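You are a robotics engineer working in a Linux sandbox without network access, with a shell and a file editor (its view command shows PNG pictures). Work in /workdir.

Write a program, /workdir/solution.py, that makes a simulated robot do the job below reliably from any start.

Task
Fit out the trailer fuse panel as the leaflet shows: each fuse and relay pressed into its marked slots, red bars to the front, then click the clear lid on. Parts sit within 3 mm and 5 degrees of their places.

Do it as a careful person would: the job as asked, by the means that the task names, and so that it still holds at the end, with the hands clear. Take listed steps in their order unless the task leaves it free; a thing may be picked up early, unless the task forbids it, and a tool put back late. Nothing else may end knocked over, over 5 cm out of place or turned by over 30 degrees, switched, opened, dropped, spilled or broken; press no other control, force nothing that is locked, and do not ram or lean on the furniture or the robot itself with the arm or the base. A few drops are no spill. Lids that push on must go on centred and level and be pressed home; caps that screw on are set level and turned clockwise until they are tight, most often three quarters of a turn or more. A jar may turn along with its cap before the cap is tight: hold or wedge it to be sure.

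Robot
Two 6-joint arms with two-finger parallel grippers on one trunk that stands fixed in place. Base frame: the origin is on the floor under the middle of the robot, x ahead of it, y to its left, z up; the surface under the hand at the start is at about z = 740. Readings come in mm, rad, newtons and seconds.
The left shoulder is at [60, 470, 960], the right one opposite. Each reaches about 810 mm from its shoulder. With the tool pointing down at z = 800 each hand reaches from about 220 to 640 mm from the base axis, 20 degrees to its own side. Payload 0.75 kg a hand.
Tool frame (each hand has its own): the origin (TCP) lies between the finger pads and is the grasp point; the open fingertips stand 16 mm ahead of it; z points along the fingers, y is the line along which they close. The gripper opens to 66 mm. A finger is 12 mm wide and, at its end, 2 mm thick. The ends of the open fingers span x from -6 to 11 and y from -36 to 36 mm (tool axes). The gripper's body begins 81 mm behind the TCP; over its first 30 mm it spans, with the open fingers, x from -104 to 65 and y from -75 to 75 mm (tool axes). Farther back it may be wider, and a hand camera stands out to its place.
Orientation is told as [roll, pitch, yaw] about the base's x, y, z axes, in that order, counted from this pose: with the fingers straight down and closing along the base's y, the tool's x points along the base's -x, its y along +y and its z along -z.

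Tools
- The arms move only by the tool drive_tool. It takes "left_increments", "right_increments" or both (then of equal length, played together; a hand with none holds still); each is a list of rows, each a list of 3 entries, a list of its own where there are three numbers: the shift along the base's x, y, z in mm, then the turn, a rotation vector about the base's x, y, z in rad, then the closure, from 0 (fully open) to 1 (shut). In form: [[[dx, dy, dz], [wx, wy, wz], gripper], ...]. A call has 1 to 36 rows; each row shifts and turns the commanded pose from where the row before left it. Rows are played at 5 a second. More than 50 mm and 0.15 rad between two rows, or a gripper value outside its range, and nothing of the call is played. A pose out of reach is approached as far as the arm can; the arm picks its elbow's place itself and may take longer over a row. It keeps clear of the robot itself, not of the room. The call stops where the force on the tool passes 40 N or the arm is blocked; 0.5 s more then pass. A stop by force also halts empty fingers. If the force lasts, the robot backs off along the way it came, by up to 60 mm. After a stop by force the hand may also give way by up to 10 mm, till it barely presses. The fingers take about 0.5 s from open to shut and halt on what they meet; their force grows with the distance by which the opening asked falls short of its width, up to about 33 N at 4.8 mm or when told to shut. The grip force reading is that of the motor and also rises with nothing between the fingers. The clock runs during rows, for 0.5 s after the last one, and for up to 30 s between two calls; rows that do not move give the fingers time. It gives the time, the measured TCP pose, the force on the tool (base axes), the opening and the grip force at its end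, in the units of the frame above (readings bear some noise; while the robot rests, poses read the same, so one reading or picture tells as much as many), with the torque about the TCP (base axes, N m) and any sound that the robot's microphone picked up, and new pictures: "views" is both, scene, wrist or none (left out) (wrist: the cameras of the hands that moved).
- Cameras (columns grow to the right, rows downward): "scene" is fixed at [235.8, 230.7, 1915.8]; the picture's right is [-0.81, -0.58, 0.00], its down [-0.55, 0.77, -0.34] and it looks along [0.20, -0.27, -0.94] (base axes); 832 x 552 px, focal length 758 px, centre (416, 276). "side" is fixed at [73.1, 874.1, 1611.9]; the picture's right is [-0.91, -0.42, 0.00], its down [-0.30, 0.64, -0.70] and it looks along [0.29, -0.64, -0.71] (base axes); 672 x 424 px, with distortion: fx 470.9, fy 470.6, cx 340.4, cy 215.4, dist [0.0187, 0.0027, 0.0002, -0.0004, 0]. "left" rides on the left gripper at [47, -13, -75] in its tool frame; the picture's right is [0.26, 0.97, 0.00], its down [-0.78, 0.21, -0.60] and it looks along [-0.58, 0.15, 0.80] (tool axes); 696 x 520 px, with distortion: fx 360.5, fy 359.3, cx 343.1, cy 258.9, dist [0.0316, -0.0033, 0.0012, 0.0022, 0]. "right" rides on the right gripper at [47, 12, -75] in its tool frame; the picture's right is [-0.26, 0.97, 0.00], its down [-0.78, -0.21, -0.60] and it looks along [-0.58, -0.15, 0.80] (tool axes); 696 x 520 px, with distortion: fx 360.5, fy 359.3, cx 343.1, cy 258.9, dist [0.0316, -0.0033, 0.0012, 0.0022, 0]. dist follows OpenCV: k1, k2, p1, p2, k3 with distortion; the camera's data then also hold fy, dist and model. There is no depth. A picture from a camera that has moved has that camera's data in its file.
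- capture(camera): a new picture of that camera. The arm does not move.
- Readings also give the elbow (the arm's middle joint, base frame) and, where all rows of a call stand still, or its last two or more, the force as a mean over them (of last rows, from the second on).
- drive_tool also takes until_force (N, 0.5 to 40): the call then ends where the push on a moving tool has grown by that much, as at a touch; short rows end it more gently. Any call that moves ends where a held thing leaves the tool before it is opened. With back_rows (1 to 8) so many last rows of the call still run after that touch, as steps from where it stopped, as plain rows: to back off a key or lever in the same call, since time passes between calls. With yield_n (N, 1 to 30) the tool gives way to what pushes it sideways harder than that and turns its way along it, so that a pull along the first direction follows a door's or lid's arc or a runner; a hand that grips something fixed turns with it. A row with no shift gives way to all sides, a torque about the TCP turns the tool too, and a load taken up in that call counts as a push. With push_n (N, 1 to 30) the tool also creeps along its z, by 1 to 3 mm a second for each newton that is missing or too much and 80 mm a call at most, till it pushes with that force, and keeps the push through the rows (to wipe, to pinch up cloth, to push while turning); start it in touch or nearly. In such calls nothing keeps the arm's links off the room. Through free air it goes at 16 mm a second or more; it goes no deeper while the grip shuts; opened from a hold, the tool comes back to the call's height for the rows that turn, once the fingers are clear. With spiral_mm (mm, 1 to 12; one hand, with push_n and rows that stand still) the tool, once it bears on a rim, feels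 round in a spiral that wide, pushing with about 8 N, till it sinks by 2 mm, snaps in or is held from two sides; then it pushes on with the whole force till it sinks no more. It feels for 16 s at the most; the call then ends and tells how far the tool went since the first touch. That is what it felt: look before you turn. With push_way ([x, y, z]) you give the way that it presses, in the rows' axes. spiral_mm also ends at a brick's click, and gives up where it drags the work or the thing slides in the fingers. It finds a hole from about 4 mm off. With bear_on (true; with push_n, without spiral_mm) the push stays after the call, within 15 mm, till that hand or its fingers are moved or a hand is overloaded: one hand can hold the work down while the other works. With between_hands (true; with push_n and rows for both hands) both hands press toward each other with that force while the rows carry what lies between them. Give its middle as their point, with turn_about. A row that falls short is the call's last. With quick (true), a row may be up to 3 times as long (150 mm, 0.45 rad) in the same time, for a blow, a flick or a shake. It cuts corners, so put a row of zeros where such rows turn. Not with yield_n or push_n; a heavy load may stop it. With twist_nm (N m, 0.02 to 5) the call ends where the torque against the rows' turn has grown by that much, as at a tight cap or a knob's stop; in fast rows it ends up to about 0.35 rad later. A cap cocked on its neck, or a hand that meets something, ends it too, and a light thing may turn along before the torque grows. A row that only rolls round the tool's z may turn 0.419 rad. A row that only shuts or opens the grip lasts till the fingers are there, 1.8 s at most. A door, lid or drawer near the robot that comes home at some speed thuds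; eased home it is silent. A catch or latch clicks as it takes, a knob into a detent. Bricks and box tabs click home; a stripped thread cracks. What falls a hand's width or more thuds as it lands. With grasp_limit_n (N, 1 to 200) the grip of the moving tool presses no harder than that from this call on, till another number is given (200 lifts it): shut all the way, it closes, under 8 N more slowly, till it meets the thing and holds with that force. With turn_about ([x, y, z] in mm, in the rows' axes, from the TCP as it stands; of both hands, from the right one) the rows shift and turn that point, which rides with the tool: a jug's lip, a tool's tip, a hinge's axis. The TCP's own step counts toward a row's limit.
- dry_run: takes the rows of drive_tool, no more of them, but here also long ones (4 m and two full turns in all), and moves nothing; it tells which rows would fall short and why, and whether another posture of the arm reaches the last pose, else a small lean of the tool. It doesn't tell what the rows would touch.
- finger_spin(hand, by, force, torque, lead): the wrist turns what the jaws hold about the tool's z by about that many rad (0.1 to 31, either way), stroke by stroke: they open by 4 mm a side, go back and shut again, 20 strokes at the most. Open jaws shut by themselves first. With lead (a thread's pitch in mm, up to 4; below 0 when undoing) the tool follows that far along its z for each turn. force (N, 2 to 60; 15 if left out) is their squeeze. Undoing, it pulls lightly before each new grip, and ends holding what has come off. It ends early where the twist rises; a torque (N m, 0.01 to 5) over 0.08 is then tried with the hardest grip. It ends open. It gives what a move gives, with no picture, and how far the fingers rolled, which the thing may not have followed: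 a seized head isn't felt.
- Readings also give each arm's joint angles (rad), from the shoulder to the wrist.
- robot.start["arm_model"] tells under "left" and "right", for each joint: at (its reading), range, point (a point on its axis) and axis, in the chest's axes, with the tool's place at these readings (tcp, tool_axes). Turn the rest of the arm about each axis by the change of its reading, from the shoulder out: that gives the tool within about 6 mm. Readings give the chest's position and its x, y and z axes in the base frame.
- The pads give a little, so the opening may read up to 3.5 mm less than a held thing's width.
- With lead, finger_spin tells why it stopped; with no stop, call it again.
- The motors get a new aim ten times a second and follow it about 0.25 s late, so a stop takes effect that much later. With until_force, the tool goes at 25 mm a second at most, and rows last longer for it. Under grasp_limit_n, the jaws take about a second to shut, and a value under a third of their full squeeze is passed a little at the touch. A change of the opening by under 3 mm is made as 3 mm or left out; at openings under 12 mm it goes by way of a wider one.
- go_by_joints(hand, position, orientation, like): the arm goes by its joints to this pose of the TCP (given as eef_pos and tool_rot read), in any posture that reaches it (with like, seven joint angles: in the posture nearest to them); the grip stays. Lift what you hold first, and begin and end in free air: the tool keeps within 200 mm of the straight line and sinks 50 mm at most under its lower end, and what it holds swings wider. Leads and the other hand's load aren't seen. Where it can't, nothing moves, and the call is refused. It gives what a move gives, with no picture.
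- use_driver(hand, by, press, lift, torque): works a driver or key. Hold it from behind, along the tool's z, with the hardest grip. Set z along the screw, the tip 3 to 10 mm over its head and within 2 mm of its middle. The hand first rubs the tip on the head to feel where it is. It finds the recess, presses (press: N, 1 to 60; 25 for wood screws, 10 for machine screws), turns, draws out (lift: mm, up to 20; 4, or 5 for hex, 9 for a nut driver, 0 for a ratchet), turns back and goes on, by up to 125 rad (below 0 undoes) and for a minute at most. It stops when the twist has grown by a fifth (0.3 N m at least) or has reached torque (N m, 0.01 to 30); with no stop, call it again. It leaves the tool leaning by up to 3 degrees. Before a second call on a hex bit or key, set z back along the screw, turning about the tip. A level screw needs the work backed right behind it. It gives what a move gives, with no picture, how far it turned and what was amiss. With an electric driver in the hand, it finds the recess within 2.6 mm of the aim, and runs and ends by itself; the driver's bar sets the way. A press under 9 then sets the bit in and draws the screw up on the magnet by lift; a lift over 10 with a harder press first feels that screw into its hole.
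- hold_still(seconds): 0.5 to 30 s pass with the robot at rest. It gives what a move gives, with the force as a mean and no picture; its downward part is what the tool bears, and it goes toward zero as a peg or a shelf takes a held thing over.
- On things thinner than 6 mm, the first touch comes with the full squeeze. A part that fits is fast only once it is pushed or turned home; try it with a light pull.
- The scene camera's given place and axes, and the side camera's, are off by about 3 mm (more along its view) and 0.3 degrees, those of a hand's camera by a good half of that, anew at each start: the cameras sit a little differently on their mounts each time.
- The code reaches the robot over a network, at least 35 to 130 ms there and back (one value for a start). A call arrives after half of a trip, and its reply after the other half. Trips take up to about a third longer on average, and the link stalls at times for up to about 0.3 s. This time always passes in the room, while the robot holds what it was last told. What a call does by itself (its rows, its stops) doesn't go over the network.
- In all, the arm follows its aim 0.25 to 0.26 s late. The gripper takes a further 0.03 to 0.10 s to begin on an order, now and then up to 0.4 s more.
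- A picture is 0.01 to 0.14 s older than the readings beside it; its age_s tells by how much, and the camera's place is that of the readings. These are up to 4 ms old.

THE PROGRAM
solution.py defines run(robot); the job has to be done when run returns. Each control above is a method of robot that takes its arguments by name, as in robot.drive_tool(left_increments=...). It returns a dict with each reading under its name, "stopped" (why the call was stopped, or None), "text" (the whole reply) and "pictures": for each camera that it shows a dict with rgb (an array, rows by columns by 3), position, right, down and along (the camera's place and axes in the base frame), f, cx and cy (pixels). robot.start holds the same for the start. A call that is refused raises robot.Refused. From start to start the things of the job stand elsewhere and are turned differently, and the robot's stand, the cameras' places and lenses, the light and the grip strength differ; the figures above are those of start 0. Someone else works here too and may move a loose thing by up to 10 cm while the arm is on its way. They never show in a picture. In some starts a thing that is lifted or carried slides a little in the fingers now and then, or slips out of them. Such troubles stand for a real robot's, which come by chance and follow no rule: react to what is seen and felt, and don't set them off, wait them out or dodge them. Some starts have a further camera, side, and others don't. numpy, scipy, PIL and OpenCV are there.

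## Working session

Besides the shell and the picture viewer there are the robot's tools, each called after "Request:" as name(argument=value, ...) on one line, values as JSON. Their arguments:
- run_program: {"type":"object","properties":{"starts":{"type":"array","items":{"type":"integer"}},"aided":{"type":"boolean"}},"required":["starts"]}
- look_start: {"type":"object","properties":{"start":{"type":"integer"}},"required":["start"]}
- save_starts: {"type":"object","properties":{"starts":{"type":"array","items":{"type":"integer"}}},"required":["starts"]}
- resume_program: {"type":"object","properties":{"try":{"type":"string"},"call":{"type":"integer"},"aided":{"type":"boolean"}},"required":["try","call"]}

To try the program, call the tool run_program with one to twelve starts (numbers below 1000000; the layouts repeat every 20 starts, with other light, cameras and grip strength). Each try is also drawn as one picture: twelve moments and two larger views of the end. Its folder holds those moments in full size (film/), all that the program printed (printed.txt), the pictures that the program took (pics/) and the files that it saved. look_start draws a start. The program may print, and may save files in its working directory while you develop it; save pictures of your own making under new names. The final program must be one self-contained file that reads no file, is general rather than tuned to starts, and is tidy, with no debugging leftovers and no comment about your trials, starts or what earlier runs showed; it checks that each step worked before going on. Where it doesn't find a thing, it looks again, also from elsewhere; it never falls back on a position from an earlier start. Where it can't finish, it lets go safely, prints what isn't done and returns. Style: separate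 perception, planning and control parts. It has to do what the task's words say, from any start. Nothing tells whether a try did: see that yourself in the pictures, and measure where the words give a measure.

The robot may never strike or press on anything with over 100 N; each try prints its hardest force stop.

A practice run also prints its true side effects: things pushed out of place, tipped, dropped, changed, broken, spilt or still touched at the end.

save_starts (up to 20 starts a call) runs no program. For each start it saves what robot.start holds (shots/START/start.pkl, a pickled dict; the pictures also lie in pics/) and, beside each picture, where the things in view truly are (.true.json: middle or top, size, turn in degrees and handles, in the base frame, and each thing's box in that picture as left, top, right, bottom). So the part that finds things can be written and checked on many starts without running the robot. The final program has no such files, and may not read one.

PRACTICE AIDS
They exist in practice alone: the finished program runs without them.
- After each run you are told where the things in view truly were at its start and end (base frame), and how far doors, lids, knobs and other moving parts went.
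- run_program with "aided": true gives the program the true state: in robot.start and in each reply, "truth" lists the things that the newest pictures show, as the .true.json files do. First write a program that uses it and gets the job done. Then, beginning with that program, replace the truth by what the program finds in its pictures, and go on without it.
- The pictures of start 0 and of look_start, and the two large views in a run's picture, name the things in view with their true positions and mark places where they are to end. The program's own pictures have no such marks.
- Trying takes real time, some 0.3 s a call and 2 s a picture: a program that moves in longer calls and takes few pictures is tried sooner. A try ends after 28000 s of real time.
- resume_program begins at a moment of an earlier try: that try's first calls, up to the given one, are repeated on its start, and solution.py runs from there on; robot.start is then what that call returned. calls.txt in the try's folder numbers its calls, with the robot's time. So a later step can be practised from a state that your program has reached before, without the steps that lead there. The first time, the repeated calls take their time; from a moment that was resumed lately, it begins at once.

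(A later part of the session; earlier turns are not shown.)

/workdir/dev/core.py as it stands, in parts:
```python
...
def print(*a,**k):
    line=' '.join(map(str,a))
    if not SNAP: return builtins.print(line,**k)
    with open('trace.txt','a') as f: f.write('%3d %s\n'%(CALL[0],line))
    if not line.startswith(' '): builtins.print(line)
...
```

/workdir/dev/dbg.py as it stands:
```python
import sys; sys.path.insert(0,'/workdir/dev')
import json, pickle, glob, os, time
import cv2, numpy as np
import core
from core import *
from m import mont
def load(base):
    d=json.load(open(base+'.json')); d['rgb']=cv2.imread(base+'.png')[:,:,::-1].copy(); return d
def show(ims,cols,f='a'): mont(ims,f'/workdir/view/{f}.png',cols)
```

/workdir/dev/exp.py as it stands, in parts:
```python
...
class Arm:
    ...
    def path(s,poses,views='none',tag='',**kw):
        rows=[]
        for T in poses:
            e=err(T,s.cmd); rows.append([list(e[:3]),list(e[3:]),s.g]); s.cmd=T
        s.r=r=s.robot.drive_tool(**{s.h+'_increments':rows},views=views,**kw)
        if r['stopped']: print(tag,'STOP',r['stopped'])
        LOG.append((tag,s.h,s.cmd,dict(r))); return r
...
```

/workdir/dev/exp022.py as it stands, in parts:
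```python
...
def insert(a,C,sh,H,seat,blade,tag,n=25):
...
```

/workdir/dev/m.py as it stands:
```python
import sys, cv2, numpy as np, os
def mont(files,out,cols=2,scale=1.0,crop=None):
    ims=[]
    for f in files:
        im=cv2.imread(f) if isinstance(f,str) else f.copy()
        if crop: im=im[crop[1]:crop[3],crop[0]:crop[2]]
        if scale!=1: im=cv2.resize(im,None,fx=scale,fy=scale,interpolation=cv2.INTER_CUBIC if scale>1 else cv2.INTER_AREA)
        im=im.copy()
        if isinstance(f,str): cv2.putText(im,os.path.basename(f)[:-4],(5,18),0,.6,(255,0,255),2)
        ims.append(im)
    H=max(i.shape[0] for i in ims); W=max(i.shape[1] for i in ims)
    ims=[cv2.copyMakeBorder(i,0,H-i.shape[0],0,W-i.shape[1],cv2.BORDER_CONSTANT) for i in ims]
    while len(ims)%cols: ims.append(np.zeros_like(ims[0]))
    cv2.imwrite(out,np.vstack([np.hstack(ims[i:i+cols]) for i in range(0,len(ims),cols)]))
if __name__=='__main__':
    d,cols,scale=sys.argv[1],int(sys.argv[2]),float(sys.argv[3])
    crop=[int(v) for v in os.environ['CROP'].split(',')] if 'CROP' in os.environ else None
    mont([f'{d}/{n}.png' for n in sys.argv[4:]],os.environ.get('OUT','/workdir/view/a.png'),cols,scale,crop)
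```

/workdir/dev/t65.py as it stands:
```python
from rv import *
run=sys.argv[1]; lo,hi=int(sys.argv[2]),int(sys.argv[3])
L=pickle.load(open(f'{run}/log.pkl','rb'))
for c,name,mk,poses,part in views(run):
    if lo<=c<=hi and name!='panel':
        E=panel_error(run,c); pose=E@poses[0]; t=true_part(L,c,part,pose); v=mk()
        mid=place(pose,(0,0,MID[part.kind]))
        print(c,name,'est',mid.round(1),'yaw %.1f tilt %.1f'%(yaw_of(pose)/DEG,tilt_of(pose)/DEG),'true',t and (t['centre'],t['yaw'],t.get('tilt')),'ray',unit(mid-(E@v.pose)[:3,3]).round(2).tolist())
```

```bash
cd /workdir; (OMP_NUM_THREADS=1 OPENBLAS_NUM_THREADS=1 nohup python3 dev/t77.py > dev/t77.out 2>&1 &) ; for s in 3 4 7 8; do echo "--- $s"; grep -v "follow\|panel \|hover\|peck\|push\| hold\|heard\|eased\|sink\|left at\|lower" runs/035_start$s/trace.txt | grep -B4 -A3 "get round\|not where\|go in" | cut -c1-120 | head -52; done | cut -c1-105 | head -130
```

```text
--- 3
134   == the STOP relay left [ -8.1   0.   24.3   0.  -55.    0. ]
139    locate 0.92 216 0.98 [-0.1 -2.   1.5  0.3 -0.8  0.2]
140    reach [ 2.2 -1.4  2.5  0.  -0.5 -0.2] [-1.1  0.4  1.7]
141    reach [ -4.4   6.4 -18.9   2.3   1.   -0.3] [-6.8  9.  28. ]
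141 Trying again, since the fingers don't get round the STOP relay.
151    recognise 0.64 [330.  116.8 754.2] 91
151   == the STOP relay left [ -5.4   0.   21.6   0.  -60.    0. ]
156    locate 0.75 175 0.77 [-0.9 -0.   0.3  0.   1.5  0. ]
157    reach [ 3.1 -0.9  2.4 -0.2 -0.2  0.4] [0.1 0.  1.7]
158    reach [ 1.4 -2.9  1.4 -0.3 -0.4  0. ] [-1.5  2.   2.3]
159    reach [ 1.2 -1.6  0.7 -0.1 -0.3 -0. ] [-2.3  1.9  1.9]
161    locate 0.31 59 0.14 [ 0.9  2.4 -0.3 -0.4 -0.6 -0.9]
161 Trying again, since the STOP relay is not where it was.
171    recognise 0.62 [326.1 111.8 753.8] 91
171   == the STOP relay left [ -5.4   0.   21.6   0.  -60.    0. ]
176    locate 0.8 206 0.75 [-1.4 -0.1 -0.3  0.7  2.1 -1.4]
--
214    reach [ 0.2  0.5  3.3  0.1 -0.2  0. ] [-3.  -2.1  2. ]
215    reach [-0.6 -1.4 -3.1 -0.   0.7 -0.2] [-0.7 -0.8  1.6]
217    locate 0.91 205 0.96 [ 0.1  0.  -0.  -0.4 -0.2  0.2]
217    reach [ 0.2  1.6  1.5 -0.6  0.   0.3] [0.9 0.9 1.4]
217 Trying again, since the fingers don't get round the TURN relay.
227    recognise 0.73 [ 432.5 -214.9  761.1] 3
227   == the TURN relay right [ -0.   -2.1  23.3  27.4 -27.4  86.9]
232    locate 0.87 194 0.76 [ 0.7 -0.2 -0.4 -2.  -1.1  0.4]
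--
449    reach [ 2.5  2.4  1.2  0.1 -0.4  0.1] [-0.9 -0.5  2.3]
450    reach [ 3.3 -0.1 -1.1  0.3 -0.2  0. ] [-0.8 -1.7  0.5]
451    reach [-2.  -1.7 -0.2 -0.4  0.4 -0. ] [-0.5  0.4  2.4]
453    locate 0.29 45 0.38 [-0.   0.8  0.6  1.   0.9  0.3]
453 Trying again, since the 40 A fuse is not where it was.
463    recognise 0.64 [ 317.9 -167.8  754.6] 88
463   == the 40 A fuse right [ 13.2  -0.   24.1  90.   -0.  155.9]
468    locate 0.86 195 0.81 [-0.2 -0.3 -0.2 -0.8  0.3 -2.2]
--- 4
200   == the 30 A fuse left [  0.   17.   10.  -69.3  69.3  69.3]
205    locate 0.67 150 0.86 [-0.6 -0.5  1.1  2.3  1.8 -1.1]
206    reach [-1.2 -0.2 -4.1  0.3  0.2  0.2] [ 1.3 -1.   1.2]
207    reach [ 1.7  1.3 -2.8  0.3  0.2  0.2] [-0.7  0.5  3.3]
207 Trying again, since the fingers don't get round the 30 A fuse.
217    recognise 0.67 [432.2  50.1 773.6] 88
217   == the 30 A fuse left [ -0.  -17.   16.   69.3 -69.3  69.3]
222    locate 0.76 118 0.69 [-0.4  0.3  0.1  1.1 -1.3 -0.5]
--
381    lid merit 0.8255445830193646
388    recognise 0.36 [513.4   4.8 748.3] 8
388   == the lid left [ -2.1   0.   61.3   0.  -35.    0. ]
393    locate 0.31 130 0.14 [-0.8  1.6  0.1  1.6 -1.9  0.9]
393 Trying again, since the lid is not where it was.
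396    lid merit 0.7922985404729843
403    recognise 0.6 [528.8 -17.5 770.2] 41
403 Trying again, since no hand can bring the lid to its place.
--- 7
 85    locate 0.75 169 0.9 [-0.3  0.1 -0.5  0.2  1.4  0.6]
 85    reach [ 0.7 -0.7  0.7 -1.5  0.2 -0.3] [-1.1  0.9  2. ]
 86    shut 26.4 [-1.9  3.   1.9]
 88    place True [ 0. 24.  0.  0.  0.  0.]
117 Trying again, since the STOP relay doesn't go in.
119    place True [ 0. 24.  0.  0.  0.  0.]
148 Trying again, since the STOP relay doesn't go in.
150    place True [ 0. 24.  0.  0.  0.  0.]
179 Trying again, since the STOP relay doesn't go in.
181    place True [ 0. 24.  0.  0.  0.  0.]
210 Trying again, since the STOP relay doesn't go in.
232    recognise 0.66 [306.8 205.8 750.8] 3
232   == the STOP relay left [  0.1   0.   23.5   0.  -20.    0. ]
237    locate 0.76 173 0.68 [ 0.3 -0.2  0.4 -3.2  0.9 -1. ]
--
564    reach [-0.3  2.6 -1.7 -0.8  0.4  0.9] [-1.9  4.2  7.3]
566    locate 0.9 188 0.85 [-0.1  0.3 -0.6  4.6  0.   0.7]
566    reach [ 1.2  0.7 -3.3 -4.   2.5 -0.1] [-1.7  4.4  7.2]
567    reach [ 1.2 -1.3 -2.4 -1.2  0.4  0.2] [-3.9 10.2 15.9]
567 Trying again, since the fingers don't get round the 30 A fuse.
577    recognise 0.75 [252.3 110.1 743.6] 85
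577   == the 30 A fuse left [  0.    9.9  27.1 -35.2 -35.2 -84.9]
582    locate 0.85 167 0.84 [ 0.8  0.2  0.8 -2.1 -2.3 -0.1]
584    locate 0.24 52 0.24 [-0.4  0.6 -0.7  0.1  0.2  0.1]
584 Trying again, since the 30 A fuse is not where it was.
594    recognise 0.5 [261.8 103.7 755.3] 86
594   == the 30 A fuse left [  3.5  -0.   20.8  68.9  -0.  166.3]
599    locate 0.93 200 0.92 [-0.9  0.1  0.7 -0.2 -0.1 -0.7]
--
684    locate 0.7 275 0.65 [-0.2  2.   1.6  1.4 -0.5  0.3]
685    reach [-1.6  0.1 -6.9 -0.1  0.4  0.2] [-2.4 -2.9  9.3]
686    reach [-0.7  0.8  3.7  0.2 -0.2 -0.1] [ 1.3 -0.4  3. ]
688    locate 0.38 106 0.12 [-0.7  2.  -2.2 -0.8 -0.2  0.2]
688 Trying again, since the lid is not where it was.
691    lid merit 1.0826515062101956
698    recognise 0.52 [350.2 -29.7 762.5] 26
698   == the lid left [ -4.3   0.   60.4 -15.7   0.  179.3]
703    locate 0.73 305 0.73 [-0.6  0.3 -0.1  0.5  0.3 -0.5]
704    reach [ -1.3   0.3 -17.5  -0.3   1.    0.1] [-3.4  4.8 19. ]
704 Trying again, since the fingers don't get round the lid.
707    lid merit 1.1011492460232062
714    recognise 0.52 [349.8 -29.8 762.4] 26
714   == the lid left [  0.1   0.   61.5   0.  -20.    0. ]
--- 8
308    locate 0.91 174 1.0 [ 0.2  0.   0.1  0.1 -0.1  0.1]
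308    reach [ 0.8 -0.2 -0.2  0.1 -0.3  0.4] [ 0.9 -0.5  1.6]
309    shut 7.9 [0.1 0.2 3.4]
311    place True [-57. -21.   0.   0.   0.   0.]
328 Trying again, since the 20 A fuse doesn't go in.
330    place True [-57. -21.   0.   0.   0.   0.]
356    locate 0.82 149 0.96 [ 0.3 -0.4  0.1  1.2 -0.  -0.4]
358 Trying again, since no hand can bring the 30 A fuse to its place.
```

```bash
cd /workdir; awk '$1>=60 && $1<=104' runs/035_start7/trace.txt | grep -v "follow\|panel " | cut -c1-110; python3 dev/t65.py runs/035_start7 80 96; python3 - <<'E'
import sys; sys.path.insert(0,'/workdir/dev')
from dbg import *
fs=sorted(glob.glob('runs/035_start7/v0[89]*_[hl]o*.jpg'))
show([cv2.imread(f) for f in fs[1:7]],3); print(fs[1:7])
E
```

```text
 60    shut 26.4 [-0.2 -0.1  3.1]
 62    hold 0.86 195 [-0.1  0.   0.1 -0.2 -0.1 -0.1]
 62    place True [ 0. 24.  0.  0.  0.  0.]
 65 Trying again, since it was let go on purpose at [417. -57. 857.].
 77    recognise 0.45 [409.7 -41.  783.7] 88
 77   == the STOP relay left [ -4.8   0.   22.    0.  -55.    0. ]
 82    locate 0.69 174 0.87 [-0.8  1.3 -0.1  0.8  2.6  0.5]
 83    reach [ 4.2 -2.   2.1 -0.3 -0.7  0.3] [-0.4  0.1  1.3]
 85    locate 0.75 169 0.9 [-0.3  0.1 -0.5  0.2  1.4  0.6]
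 85    reach [ 0.7 -0.7  0.7 -1.5  0.2 -0.3] [-1.1  0.9  2. ]
 86    shut 26.4 [-1.9  3.   1.9]
 88    hold 0.73 169 [ 0.1 -0.1  0.  -0.4 -0.1  0.2]
 88    place True [ 0. 24.  0.  0.  0.  0.]
 91    hold 0.64 159 [ 0.1 -0.1 -0.1 -0.1  0.3  0.1]
 91    hover [-1.9 -7.   1.9 -0.9 -1.   0.6]
 93    hold 0.6 147 [ 0.2 -0.1 -0.1 -0.2  0.3 -0. ]
 93    hover [-0.1  1.6 -2.6  0.4  0.4  0.2]
 94    peck [ 0.8  0.3  0.4  0.5 -0.2 -0.1] [-4.7  4.5  6.9]
 95    hold 0.59 133 [ 0.1 -0.1 -0.2  0.1  0.3  0. ]
 96    peck [-0.1 -0.8  0.2  0.1  0.3 -0.2] [-3.8  5.5  6.8]
 97    peck [ 0.2  0.1  0.4  0.1  0.2 -0.1] [-4.1  6.4  6.7]
 98    hold 0.57 134 [ 0.1  1.4 -0.1 -0.1  0.2  0.2]
 99    peck [-0.2 -0.5  0.3  0.2 -0.3 -0. ] [-4.2  3.6  6.5]
100    peck [-1.1 -0.6  0.2  0.   0.  -0.1] [-3.   3.   6.3]
101    hold 0.6 134 [ 0.1 -0.1 -0.  -0.1  0.2  0.2]
102    peck [ 0.9 -0.4  0.2 -0.1  0.  -0.1] [-4.   3.9  5.7]
103    peck [ 0.2 -0.6  0.2 -0.   0.  -0.1] [-2.9  3.9  5.5]
104    hold 0.67 150 [ 0.1 -0.1  0.   0.1  0.2  0.1]
82 locate est [406.5 -34.6 784. ] yaw -161.4 tilt 90.1 true ([407.0, -34.0, 784.0], 103.0, 90) ray [-0.06, -0.23, -0.97]
85 locate est [406.5 -35.1 784.1] yaw -123.7 tilt 91.5 true ([407.0, -34.0, 784.0], 103.0, 90) ray [-0.1, -0.24, -0.96]
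88 hold est [403.4 -31.6 809.2] yaw -177.0 tilt 89.7 true ([404.0, -31.0, 809.0], -38.0, 89) ray [-0.12, -0.22, -0.97]
91 hold est [426.2 -23.3 800.6] yaw -90.6 tilt 1.3 true ([426.0, -23.0, 801.0], 89.0, 2) ray [0.12, -0.97, -0.21]
93 hold est [424.  -31.5 799.1] yaw -90.2 tilt 0.5 true ([424.0, -31.0, 799.0], 89.0, 2) ray [0.13, -0.97, -0.19]
95 hold est [423.3 -29.8 788.2] yaw -89.9 tilt 0.5 true ([423.0, -30.0, 789.0], 90.0, 2) ray [0.14, -0.97, -0.19]
['runs/035_start7/v085_locate.jpg', 'runs/035_start7/v088_hold.jpg', 'runs/035_start7/v091_hold.jpg', 'runs/035_start7/v093_hold.jpg', 'runs/035_start7/v095_hold.jpg', 'runs/035_start7/v098_hold.jpg']
```

View /workdir/view/a.png

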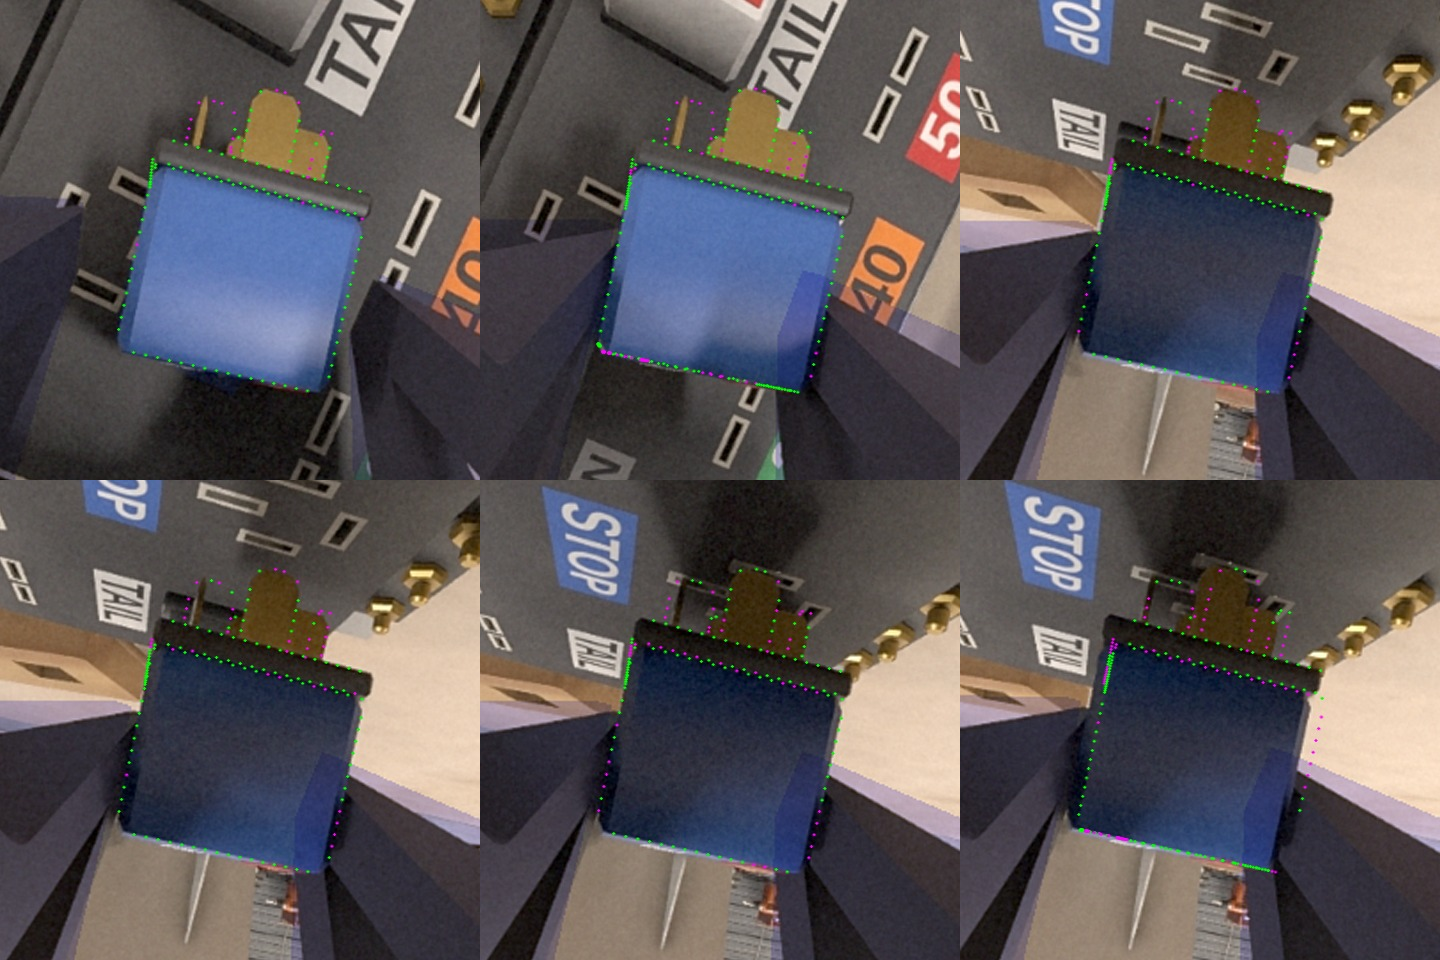

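```bash
cd /workdir; ls; ls dev | head -150; wc -l src/*.py; cat dev/t77.out | tail -40; pgrep -af python | head
```

```text
dev
pics
runs
shots
solution.py
src
start0
view
M005.npy
__pycache__
build.py
cal.pkl
cam.py
core.py
dbg.py
e25.py
exp.py
exp022.py
hooks.py
judge.py
kin.py
m.py
mont.py
o5.pkl
panels.pkl
rv.py
sc.py
scenes
shapefit.py
src_031
src_033
t1.py
t10.py
t11.py
t12.py
t13.py
t14.py
t15.py
t16.py
t17.py
t18.py
t19.py
t2.py
t20.py
t21.py
t22.py
t23.py
t24.py
t25.py
t26.py
t27.py
t28.py
t29.py
t3.py
t30.py
t31.py
t32.py
t33.py
t34.py
t35.py
t36.py
t37.py
t38.py
t39.py
t4.py
t40.py
t41.py
t42.py
t43.py
t44.py
t44d.py
t45.py
t46.py
t47.py
t48.py
t5.py
t50.py
t51.py
t52.py
t53.py
t54.py
t6.py
t60.py
t61.py
t62.py
t63.py
t64.py
t65.py
t66.py
t67.pkl
t67.py
t68.py
t7.py
t70.pkl
t70.py
t71.pkl
t71.py
t72.py
t73.py
t74.py
t75.py
t76.py
t77.out
t77.py
t8.py
t9.py
trk.py
x.py
x1.py
x_body.py
x_drop.py
x_slip.py
  168 src/a_geometry.py
  133 src/b1_things.py
   80 src/b2_robot.py
  339 src/c_vision.py
   67 src/d_calibration.py
  305 src/f_scene.py
  240 src/g_planning.py
   97 src/h_arm.py
  385 src/i_job.py
 1814 total
```

```bash
cd /workdir; cat src/a_geometry.py src/b1_things.py src/b2_robot.py
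```

```text
"""Fits the relays, the fuses and the lid to the trailer fuse panel.

Lengths are in mm and angles in rad. A pose is a 4 x 4 matrix, in the base frame unless its name says otherwise.
"""
import itertools
from contextlib import suppress
from dataclasses import dataclass, field
from functools import cache, cached_property

import cv2
import numpy as np
from scipy.optimize import linear_sum_assignment
from scipy.spatial import ConvexHull
from scipy.spatial.transform import Rotation

# ======================================================================================================================
# Geometry
# ======================================================================================================================
X, Y, Z = np.eye(3)
DEG = np.pi / 180


def frame(rotation=None, position=(0, 0, 0)):
    pose = np.eye(4)
    if rotation is not None:
        pose[:3, :3] = rotation
    pose[:3, 3] = position
    return pose


def shift(x=0.0, y=0.0, z=0.0):
    return frame(position=(x, y, z))


def turn(axis, angle):
    return frame(Rotation.from_rotvec(np.multiply(axis, angle)).as_matrix())


def invert(pose):
    return frame(pose[:3, :3].T, -pose[:3, :3].T @ pose[:3, 3])


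def place(pose, points):
    return np.asarray(points, float) @ pose[:3, :3].T + pose[:3, 3]


def from_vector(vector):
    return frame(Rotation.from_rotvec(vector[3:]).as_matrix(), vector[:3])


def to_vector(pose):
    return np.r_[pose[:3, 3], Rotation.from_matrix(pose[:3, :3]).as_rotvec()]


def difference(goal, start):
    """Shift and turn, in base axes, that lead from start to goal."""
    return np.r_[goal[:3, 3] - start[:3, 3], Rotation.from_matrix(goal[:3, :3] @ start[:3, :3].T).as_rotvec()]


def advance(pose, step):
    return frame(Rotation.from_rotvec(step[3:]).as_matrix() @ pose[:3, :3], pose[:3, 3] + step[:3])


def raised(pose, height):
    return shift(z=height) @ pose


def yawed(pose, degrees):
    return [pose @ turn(Z, angle * DEG) for angle in degrees]


def tilt_of(pose):
    return np.arccos(np.clip(pose[2, 2], -1, 1))


def length(vector):
    return float(np.linalg.norm(vector))


def unit(vectors):
    return vectors / np.maximum(np.linalg.norm(vectors, axis=-1, keepdims=True), 1e-9)


def box_corners(width, depth, bottom, top, bevel=0.0, at=(0, 0)):
    half = np.array([width, depth, top - bottom]) / 2
    signs = np.array(list(itertools.product((-1, 1), repeat=3)))
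    insets = bevel * (1 - np.eye(3)) if bevel else np.zeros((1, 3))
    return np.vstack([signs * (half - inset) for inset in insets]) + [at[0], at[1], (bottom + top) / 2]


class Solid:
    """A convex body. Marks are coloured rectangles (x, y, width, depth, colour) on its top."""

    def __init__(self, corners, colour=(0, 0, 0), marks=(), outlined=True, clear=False):
        self.corners = np.asarray(corners, float)
        self.colour = np.array(colour, float)
        self.outlined, self.clear = outlined, clear
        top = self.corners[:, 2].max()
        loop = np.array([(-1, -1), (1, -1), (1, 1), (-1, 1)]) / 2
        self.marks = [(np.c_[loop * (w, d) + (x, y), np.full(4, top)], np.array(c, float)) for x, y, w, d, c in marks]
        planes = ConvexHull(self.corners).equations
        self.planes = planes[np.unique(planes.round(3) + 0.0, axis=0, return_index=True)[1]]
        self.on_plane = np.abs(self.corners @ self.planes[:, :3].T + self.planes[:, 3]).T < 1e-3

    def edges(self):
        """Ends, and normals of the two faces, of each edge."""
        for i, j in itertools.combinations(range(len(self.planes)), 2):
            ends = self.corners[self.on_plane[i] & self.on_plane[j]]
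            if len(ends) == 2:
                yield ends[0], ends[1], self.planes[i, :3], self.planes[j, :3]

    @cached_property
    def outline(self):
        """Points along the edges."""
        return np.vstack([np.linspace(start, end, 2 + int(length(end - start) / 6)) for start, end, *_ in self.edges()])

    def distance(self, points):
        """Distance of points from the body, negative inside; an underestimate off its edges."""
        return (points @ self.planes[:, :3].T + self.planes[:, 3]).max(axis=-1)

    def hides(self, points, eye):
        """Whether the body lies between each point and the eye."""
        height = points @ self.planes[:, :3].T + self.planes[:, 3] + 0.05
        slope = (eye - points) @ self.planes[:, :3].T
        crossing = -height / np.where(np.abs(slope) < 1e-9, 1e-9, slope)
        enter = np.where(slope < 0, crossing, 0).max(axis=1)
        leave = np.where(slope >= 0, crossing, 1).min(axis=1)
        return (np.maximum(enter, 0) < leave) & (not self.clear)


class Shape:
    """Solids in one frame, with points along their edges for matching to pictures."""

    def __init__(self, solids, spacing=2.0):
        self.solids = solids
        rows = []

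        def sample(start, end, faces, middle, colour, contrast=(0, 0, 0), always=False):
            span = length(end - start) - 1.6
            count = int(round(span / spacing + 0.3))
            along = unit(end - start)
            for k in range(count):
                point = start + along * (0.8 + (k + 0.5) * span / count)
                inward = middle - point - along * (along @ (middle - point))
                rows.append((point, along, faces, point + 1.6 * unit(inward), colour, contrast, always))

        for solid in solids:
            if solid.outlined:
                for start, end, *faces in solid.edges():
                    foot = min(face[2] for face in faces) < -0.99
                    sample(start, end, faces, solid.corners.mean(axis=0), solid.colour, always=solid.clear and foot)
            for index, (loop, colour) in enumerate(solid.marks):
                around = [c for other, c in solid.marks[:index] if (other[0] <= loop[0]).all() and (other[2] >= loop[2]).all()]
                contrast = unit(colour - (around[-1] if around else solid.colour))
                for k in range(4):
                    sample(loop[k - 1], loop[k], (Z, Z), loop.mean(axis=0), colour, contrast)
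        self.points, self.along, self.faces, self.inner, self.colours, self.contrast, self.always = map(np.array, zip(*rows))
        self.middle = self.points.mean(axis=0)

    def visible(self, eye):
        """The points that show well: on an outline, round a top face, or round the foot of a clear body."""
        facing = np.einsum("nij,nj->ni", self.faces, unit(eye - self.points)) > 0
        seen = (facing[:, 0] != facing[:, 1]) | (facing & (self.faces[..., 2] > 0.99)).any(axis=1) | self.always
        for solid in self.solids:
            seen &= ~solid.hides(self.points, eye)
        return seen


# ======================================================================================================================
# The things of the job
# ======================================================================================================================
# Their frames have x to the right, y to the back and z up. The origin is the middle of the face that a thing sits on;
# the panel's is the middle of its top.
TABLE_HEIGHT, PANEL_HEIGHT, BLOCK_HEIGHT = 740.0, 30.0, 20.0
TABLE, WOOD, STEEL, BRASS, SMOKE = (180, 158, 136), (138, 103, 76), (150, 152, 160), (190, 155, 80), (120, 113, 103)
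BLACK, DARK, WHITE, BAR_RED, TIN = (15, 15, 15), (58, 57, 58), (215, 210, 200), (205, 55, 55), (195, 195, 195)

# In the leaflet's order: each part's place along its row, and its colour.
RELAYS = {"TAIL": (52, (220, 215, 212)), "STOP": (0, (58, 85, 170)), "TURN": (-52, (135, 135, 143))}
FUSES = {"50": (57, (200, 55, 55)), "40": (19, (220, 115, 50)), "30": (-19, (64, 155, 88)), "20": (-57, (215, 180, 50))}
RELAY_ROW, FUSE_ROW = 24.0, -21.0
RELAY_BLADES = ((-8.8, 0, False), (8.8, 0, False), (0, -7.2, False), (0, 8.85, True))
FUSE_BLADES = (-6.6, 6.6)
BARE_PANEL_SPOTS = ((-38, -15), (0, -15), (38, -15))


@dataclass(eq=False)
class Kind:
    """How a sort of part is held and put in."""
    widths: dict  # between the pads, for each yaw of the hand in the part's frame
    hold: float  # height of the place to hold it by
    blades: float  # how far they reach below the origin
    travel: float  # from the first touch of the slots to home
    hovers: tuple  # heights above that touch at which to take aim
    ways_round: tuple  # yaws in which it fits
    pockets: tuple = ()  # places along its wooden block
    lying: tuple = ()  # attitudes in which it lies on a side


ON_A_SIDE = tuple(turn(axis, angle * DEG) for axis in (X, Y) for angle in (90, -90))
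RELAY = Kind({0: 27.3, 90: 27.3, 180: 27.3, 270: 27.3}, 15.0, 11.0, 11.0, (14, 8), (0,), (-64, 0, 64), ON_A_SIDE)
FUSE = Kind({0: 8.9, 90: 29.2, 180: 8.9, 270: 29.2}, 13.0, 12.7, 12.7, (14, 8), (0, 180), (-69, -23, 23, 69), ON_A_SIDE[:2])
LID = Kind({0: 11.5, 180: 11.5}, 53.0, 0.0, 8.0, (40, 33, 8), (0, 180))


@dataclass(eq=False)
class Thing:
    name: str
    shape: Shape
    hull: list  # plain boxes round it, to keep clear of
    carrier: object = None  # the block, panel or arm that bears it; None for the table
    offset: np.ndarray = None  # its pose in its carrier's frame; None while it is not found

    @property
    def pose(self):
        return self.offset if self.carrier is None else self.carrier.pose @ self.offset

    def rest_on(self, carrier, pose):
        self.carrier, self.offset = carrier, pose if carrier is None else invert(carrier.pose) @ pose


@dataclass(eq=False)
class Part(Thing):
    kind: Kind = None
    seat: np.ndarray = None  # in the panel's frame
    fast: bool = False
    lost: bool = False  # then its pose is only the last one known
    failed_grasps: list = field(default_factory=list)

    @property
    def colour(self):
        return self.shape.solids[-1].colour


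def box(width, depth, bottom, top, colour=BLACK, marks=(), bevel=0.0, at=(0, 0), **options):
    return Solid(box_corners(width, depth, bottom, top, bevel, at), colour, marks, **options)


def blade(x, y, across, width, reach, metal):
    """A flat blade with a tapered end; across tells whether its width runs along x."""
    half_outline = ((width / 2, 0), (width / 2, 1.5 - reach), (width / 2 - 1.2, -reach))
    return Solid([(x + (side * w if across else t), y + (t if across else side * w), z)
                  for w, z in half_outline for side in (-1, 1) for t in (-0.4, 0.4)], metal)


def make_relay(name, x, colour):
    blades = [blade(*where, 6.3, RELAY.blades, BRASS) for where in RELAY_BLADES]
    body = [box(28, 28, 0, 2.8, (40, 38, 38), bevel=0.5),
            box(27.3, 27.3, 3, 25.9, colour, [(0, -9.5, 22.1, 5.05, BAR_RED)], bevel=0.8)]
    hull = [box(28, 28, 0, 26), box(19, 20, -RELAY.blades, 0)]
    return Part(f"the {name} relay", Shape(blades + body, 1.5), hull, kind=RELAY, seat=shift(x, RELAY_ROW))


def make_fuse(name, x, colour):
    blades = [blade(dx, 0, True, 8, FUSE.blades, TIN) for dx in FUSE_BLADES]
    body = [box(28.1, 7.8, 0, 20, colour, bevel=0.8), box(29.2, 8.9, 18, 21.6, colour, bevel=0.4)]
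    hull = [box(29.2, 8.9, 0, 21.6), box(21.2, 1, -FUSE.blades, 0)]
    return Part(f"the {name} A fuse", Shape(blades + body, 1.0), hull, kind=FUSE, seat=shift(x, FUSE_ROW))


def make_lid():
    shape = Shape([box(162.3, 90, 0, 0.01, SMOKE, clear=True), box(168.4, 96.2, 0, 40.7, SMOKE, clear=True),
                   box(59.7, 11.5, 40.7, 59.2, DARK, bevel=1.05)], 3.0)
    return Part("the lid", shape, [box(178, 106, 0, 44), box(70, 22, 41, 62)], kind=LID, seat=shift(z=-LID.travel))


def make_parts():
    """In the order in which they go on."""
    return ([make_relay(name, *data) for name, data in RELAYS.items()]
            + [make_fuse(name, *data) for name, data in FUSES.items()] + [make_lid()])


def panel_shape():
    marks, slots = [], []
    for x, colour in RELAYS.values():
        marks.append((x, 1.7, 30, 11, colour))
        slots += [(x + dx, RELAY_ROW + dy, *((9.4, 3.9) if across else (3.9, 9.4))) for dx, dy, across in RELAY_BLADES]
    for x, colour in FUSES.values():
        marks.append((x, -35.35, 24, 12, colour))
        slots += [(x + dx, FUSE_ROW, 11.1, 3.9) for dx in FUSE_BLADES]
    for x, y, width, depth in slots:
        marks += [(x, y, width, depth, WHITE), (x, y, width - 2, depth - 2, BLACK)]
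    return Shape([box(200, 130, -30, -27, STEEL, at=(0, 8), outlined=False), box(170, 98, -27, -10, DARK, outlined=False),
                  box(159, 87, -10, 0, DARK, marks, outlined=False)], 2.5)


def ground(width, depth, colour):
    """A patch of what a thing stands on, to match it against."""
    return Shape([box(width, depth, -0.1, 0, colour)], 50)


PANEL = panel_shape()
PANEL_HULL = [box(200, 130, -30, -22, at=(0, 8)), box(170, 118, -27, -8, at=(0, 10)), box(159, 87, -10, 0)]
BLOCK = Shape([box(60, 190, 0, BLOCK_HEIGHT, WOOD)], 6)
SHEET_PRINT = ((-50, 133, 294, 22, 120), (-135, 54, 100, 50, 55), (3, 34, 100, 55, 115), (140, 41, 100, 55, 115),
               (-135, -96, 95, 55, 130), (0, -79, 100, 62, 80), (137, -84, 122, 74, 95))
SHEET = Shape([box(420, 297, -1, 0, (205, 205, 205), [(*where, (grey,) * 3) for *where, grey in SHEET_PRINT])], 20)
SHEET_POSE = turn(X, 57 * DEG) @ shift(y=148.5)  # from the middle of its lower edge
LEAFLET_HULL = [Solid([(x, y, z) for x in (-215, 215) for y, z in ((-4, 0), (168, 270), (200, 270), (200, 0))])]


# ======================================================================================================================
# The robot
# ======================================================================================================================
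ELBOW_OFFSET, UPPER_ARM, FOREARM, HAND_LENGTH = 59.55, 300.0, 300.0, 199.75
SIDES = ("left", "right")
SHOULDERS = {"left": np.array([60.0, 470.0, 960.0]), "right": np.array([60.0, -470.0, 960.0])}
POINTING_DOWN = frame(np.diag([-1.0, 1.0, -1.0]))


def about_z(angle):
    c, s = np.cos(angle), np.sin(angle)
    return np.array([[c, -s, 0], [s, c, 0], [0, 0, 1.0]])


def about_y(angle):
    c, s = np.cos(angle), np.sin(angle)
    return np.array([[c, 0, s], [0, 1, 0], [-s, 0, c]])


def forward(shoulder, joints):
    """Tool pose and Jacobian for the joints waist, shoulder, elbow, roll, pitch and spin."""
    turret = about_z(joints[0])
    upper = turret @ about_y(joints[1])
    fore = upper @ about_y(joints[2])
    rolled = fore @ about_z(joints[3])
    tool = rolled @ about_y(joints[4]) @ about_z(joints[5])
    elbow = shoulder + upper @ (ELBOW_OFFSET, 0, UPPER_ARM)
    wrist = elbow + FOREARM * fore[:, 2]
    tip = wrist + HAND_LENGTH * tool[:, 2]
    axes = np.array([Z, turret[:, 1], turret[:, 1], fore[:, 2], rolled[:, 1], tool[:, 2]])
    pivots = np.array([shoulder, shoulder, elbow, wrist, wrist, wrist])
    return frame(tool, tip), np.c_[np.cross(axes, tip - pivots), axes].T


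def inverse(shoulder, pose):
    """Joints for a tool pose; a pose out of reach gives the stretched arm."""
    wrist = pose[:3, 3] - HAND_LENGTH * pose[:3, 2] - shoulder
    upper, kink = np.hypot(ELBOW_OFFSET, UPPER_ARM), np.arctan2(ELBOW_OFFSET, UPPER_ARM)
    bend = np.arccos(np.clip((wrist @ wrist - upper ** 2 - FOREARM ** 2) / (2 * upper * FOREARM), -1, 1))
    waist = np.arctan2(wrist[1], wrist[0])
    lift = (np.arctan2(np.hypot(*wrist[:2]), wrist[2]) - kink
            - np.arctan2(FOREARM * np.sin(bend), upper + FOREARM * np.cos(bend)))
    hand = (about_z(waist) @ about_y(lift + bend + kink)).T @ pose[:3, :3]
    return np.array([waist, lift, bend + kink, np.arctan2(hand[1, 2], hand[0, 2]),
                     np.arccos(np.clip(hand[2, 2], -1, 1)), np.arctan2(hand[2, 1], -hand[2, 0])])


def hand_pose(position, yaw, lean=0.0):
    """The tool pointing down, turned by yaw, and leaning back toward its camera by lean."""
    return shift(*position) @ turn(Z, yaw) @ turn(Y, -lean) @ POINTING_DOWN


def read_pose(reply, side):
    rotation = Rotation.from_euler("xyz", reply[side + "_tool_rot"]).as_matrix()
    return frame(rotation, reply[side + "_eef_pos"]) @ POINTING_DOWN


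def read_joints(reply, side):
    """The joint readings, refined by the finer reading of the tool's position."""
    joints = np.array(reply[side + "_joint angles"])[[0, 1, 3, 4, 5, 6]] * ([-1, 1, 1, -1, 1, -1] if side == "left" else 1)
    pose, jacobian = forward(SHOULDERS[side], joints)
    weighted = jacobian.T / np.square([0.12] * 3 + [0.002] * 3)
    error = difference(read_pose(reply, side), pose)
    return joints + np.linalg.solve(weighted @ jacobian + np.eye(6) / 0.0006 ** 2, weighted @ error)


STAND = box(280, 1400, TABLE_HEIGHT, 825, at=(40, 0))  # the part of it that the hands come near
FINGER = Solid([(x, y, z) for *xs, y, z in ((-2.7, 9.3, 0, 16), (-2.7, 9.3, 2.5, 16), (-26, 10, 0, -46), (-26, 27, 14, -46),
                                            (-26, 27, 27, -46), (-22, 10, 0, -72), (-22, 22, 27, -72)) for x in xs])
# The camera on its stalk, the rail that the fingers run on, the bracket opposite the camera, and the wrist.
HAND_BODIES = {side: [Solid([(x, sign * y, z) for x, z in ((22, -80), (54, -71), (65, -82), (54, -94), (22, -94)) for y in (0, 24)]),
                      box(46, 152, -96, -72), box(96, 58, -140, -94, at=(-66, 0)), box(70, 76, -230, -96)]
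               for side, sign in (("left", -1), ("right", 1))}


def finger_poses(opening):
    """Where the two fingers are in the tool's frame; one is the other's mirror image."""
    return [frame(np.diag([1, sign, 1]), (0, sign * opening / 2, 0)) for sign in (1, -1)]
```

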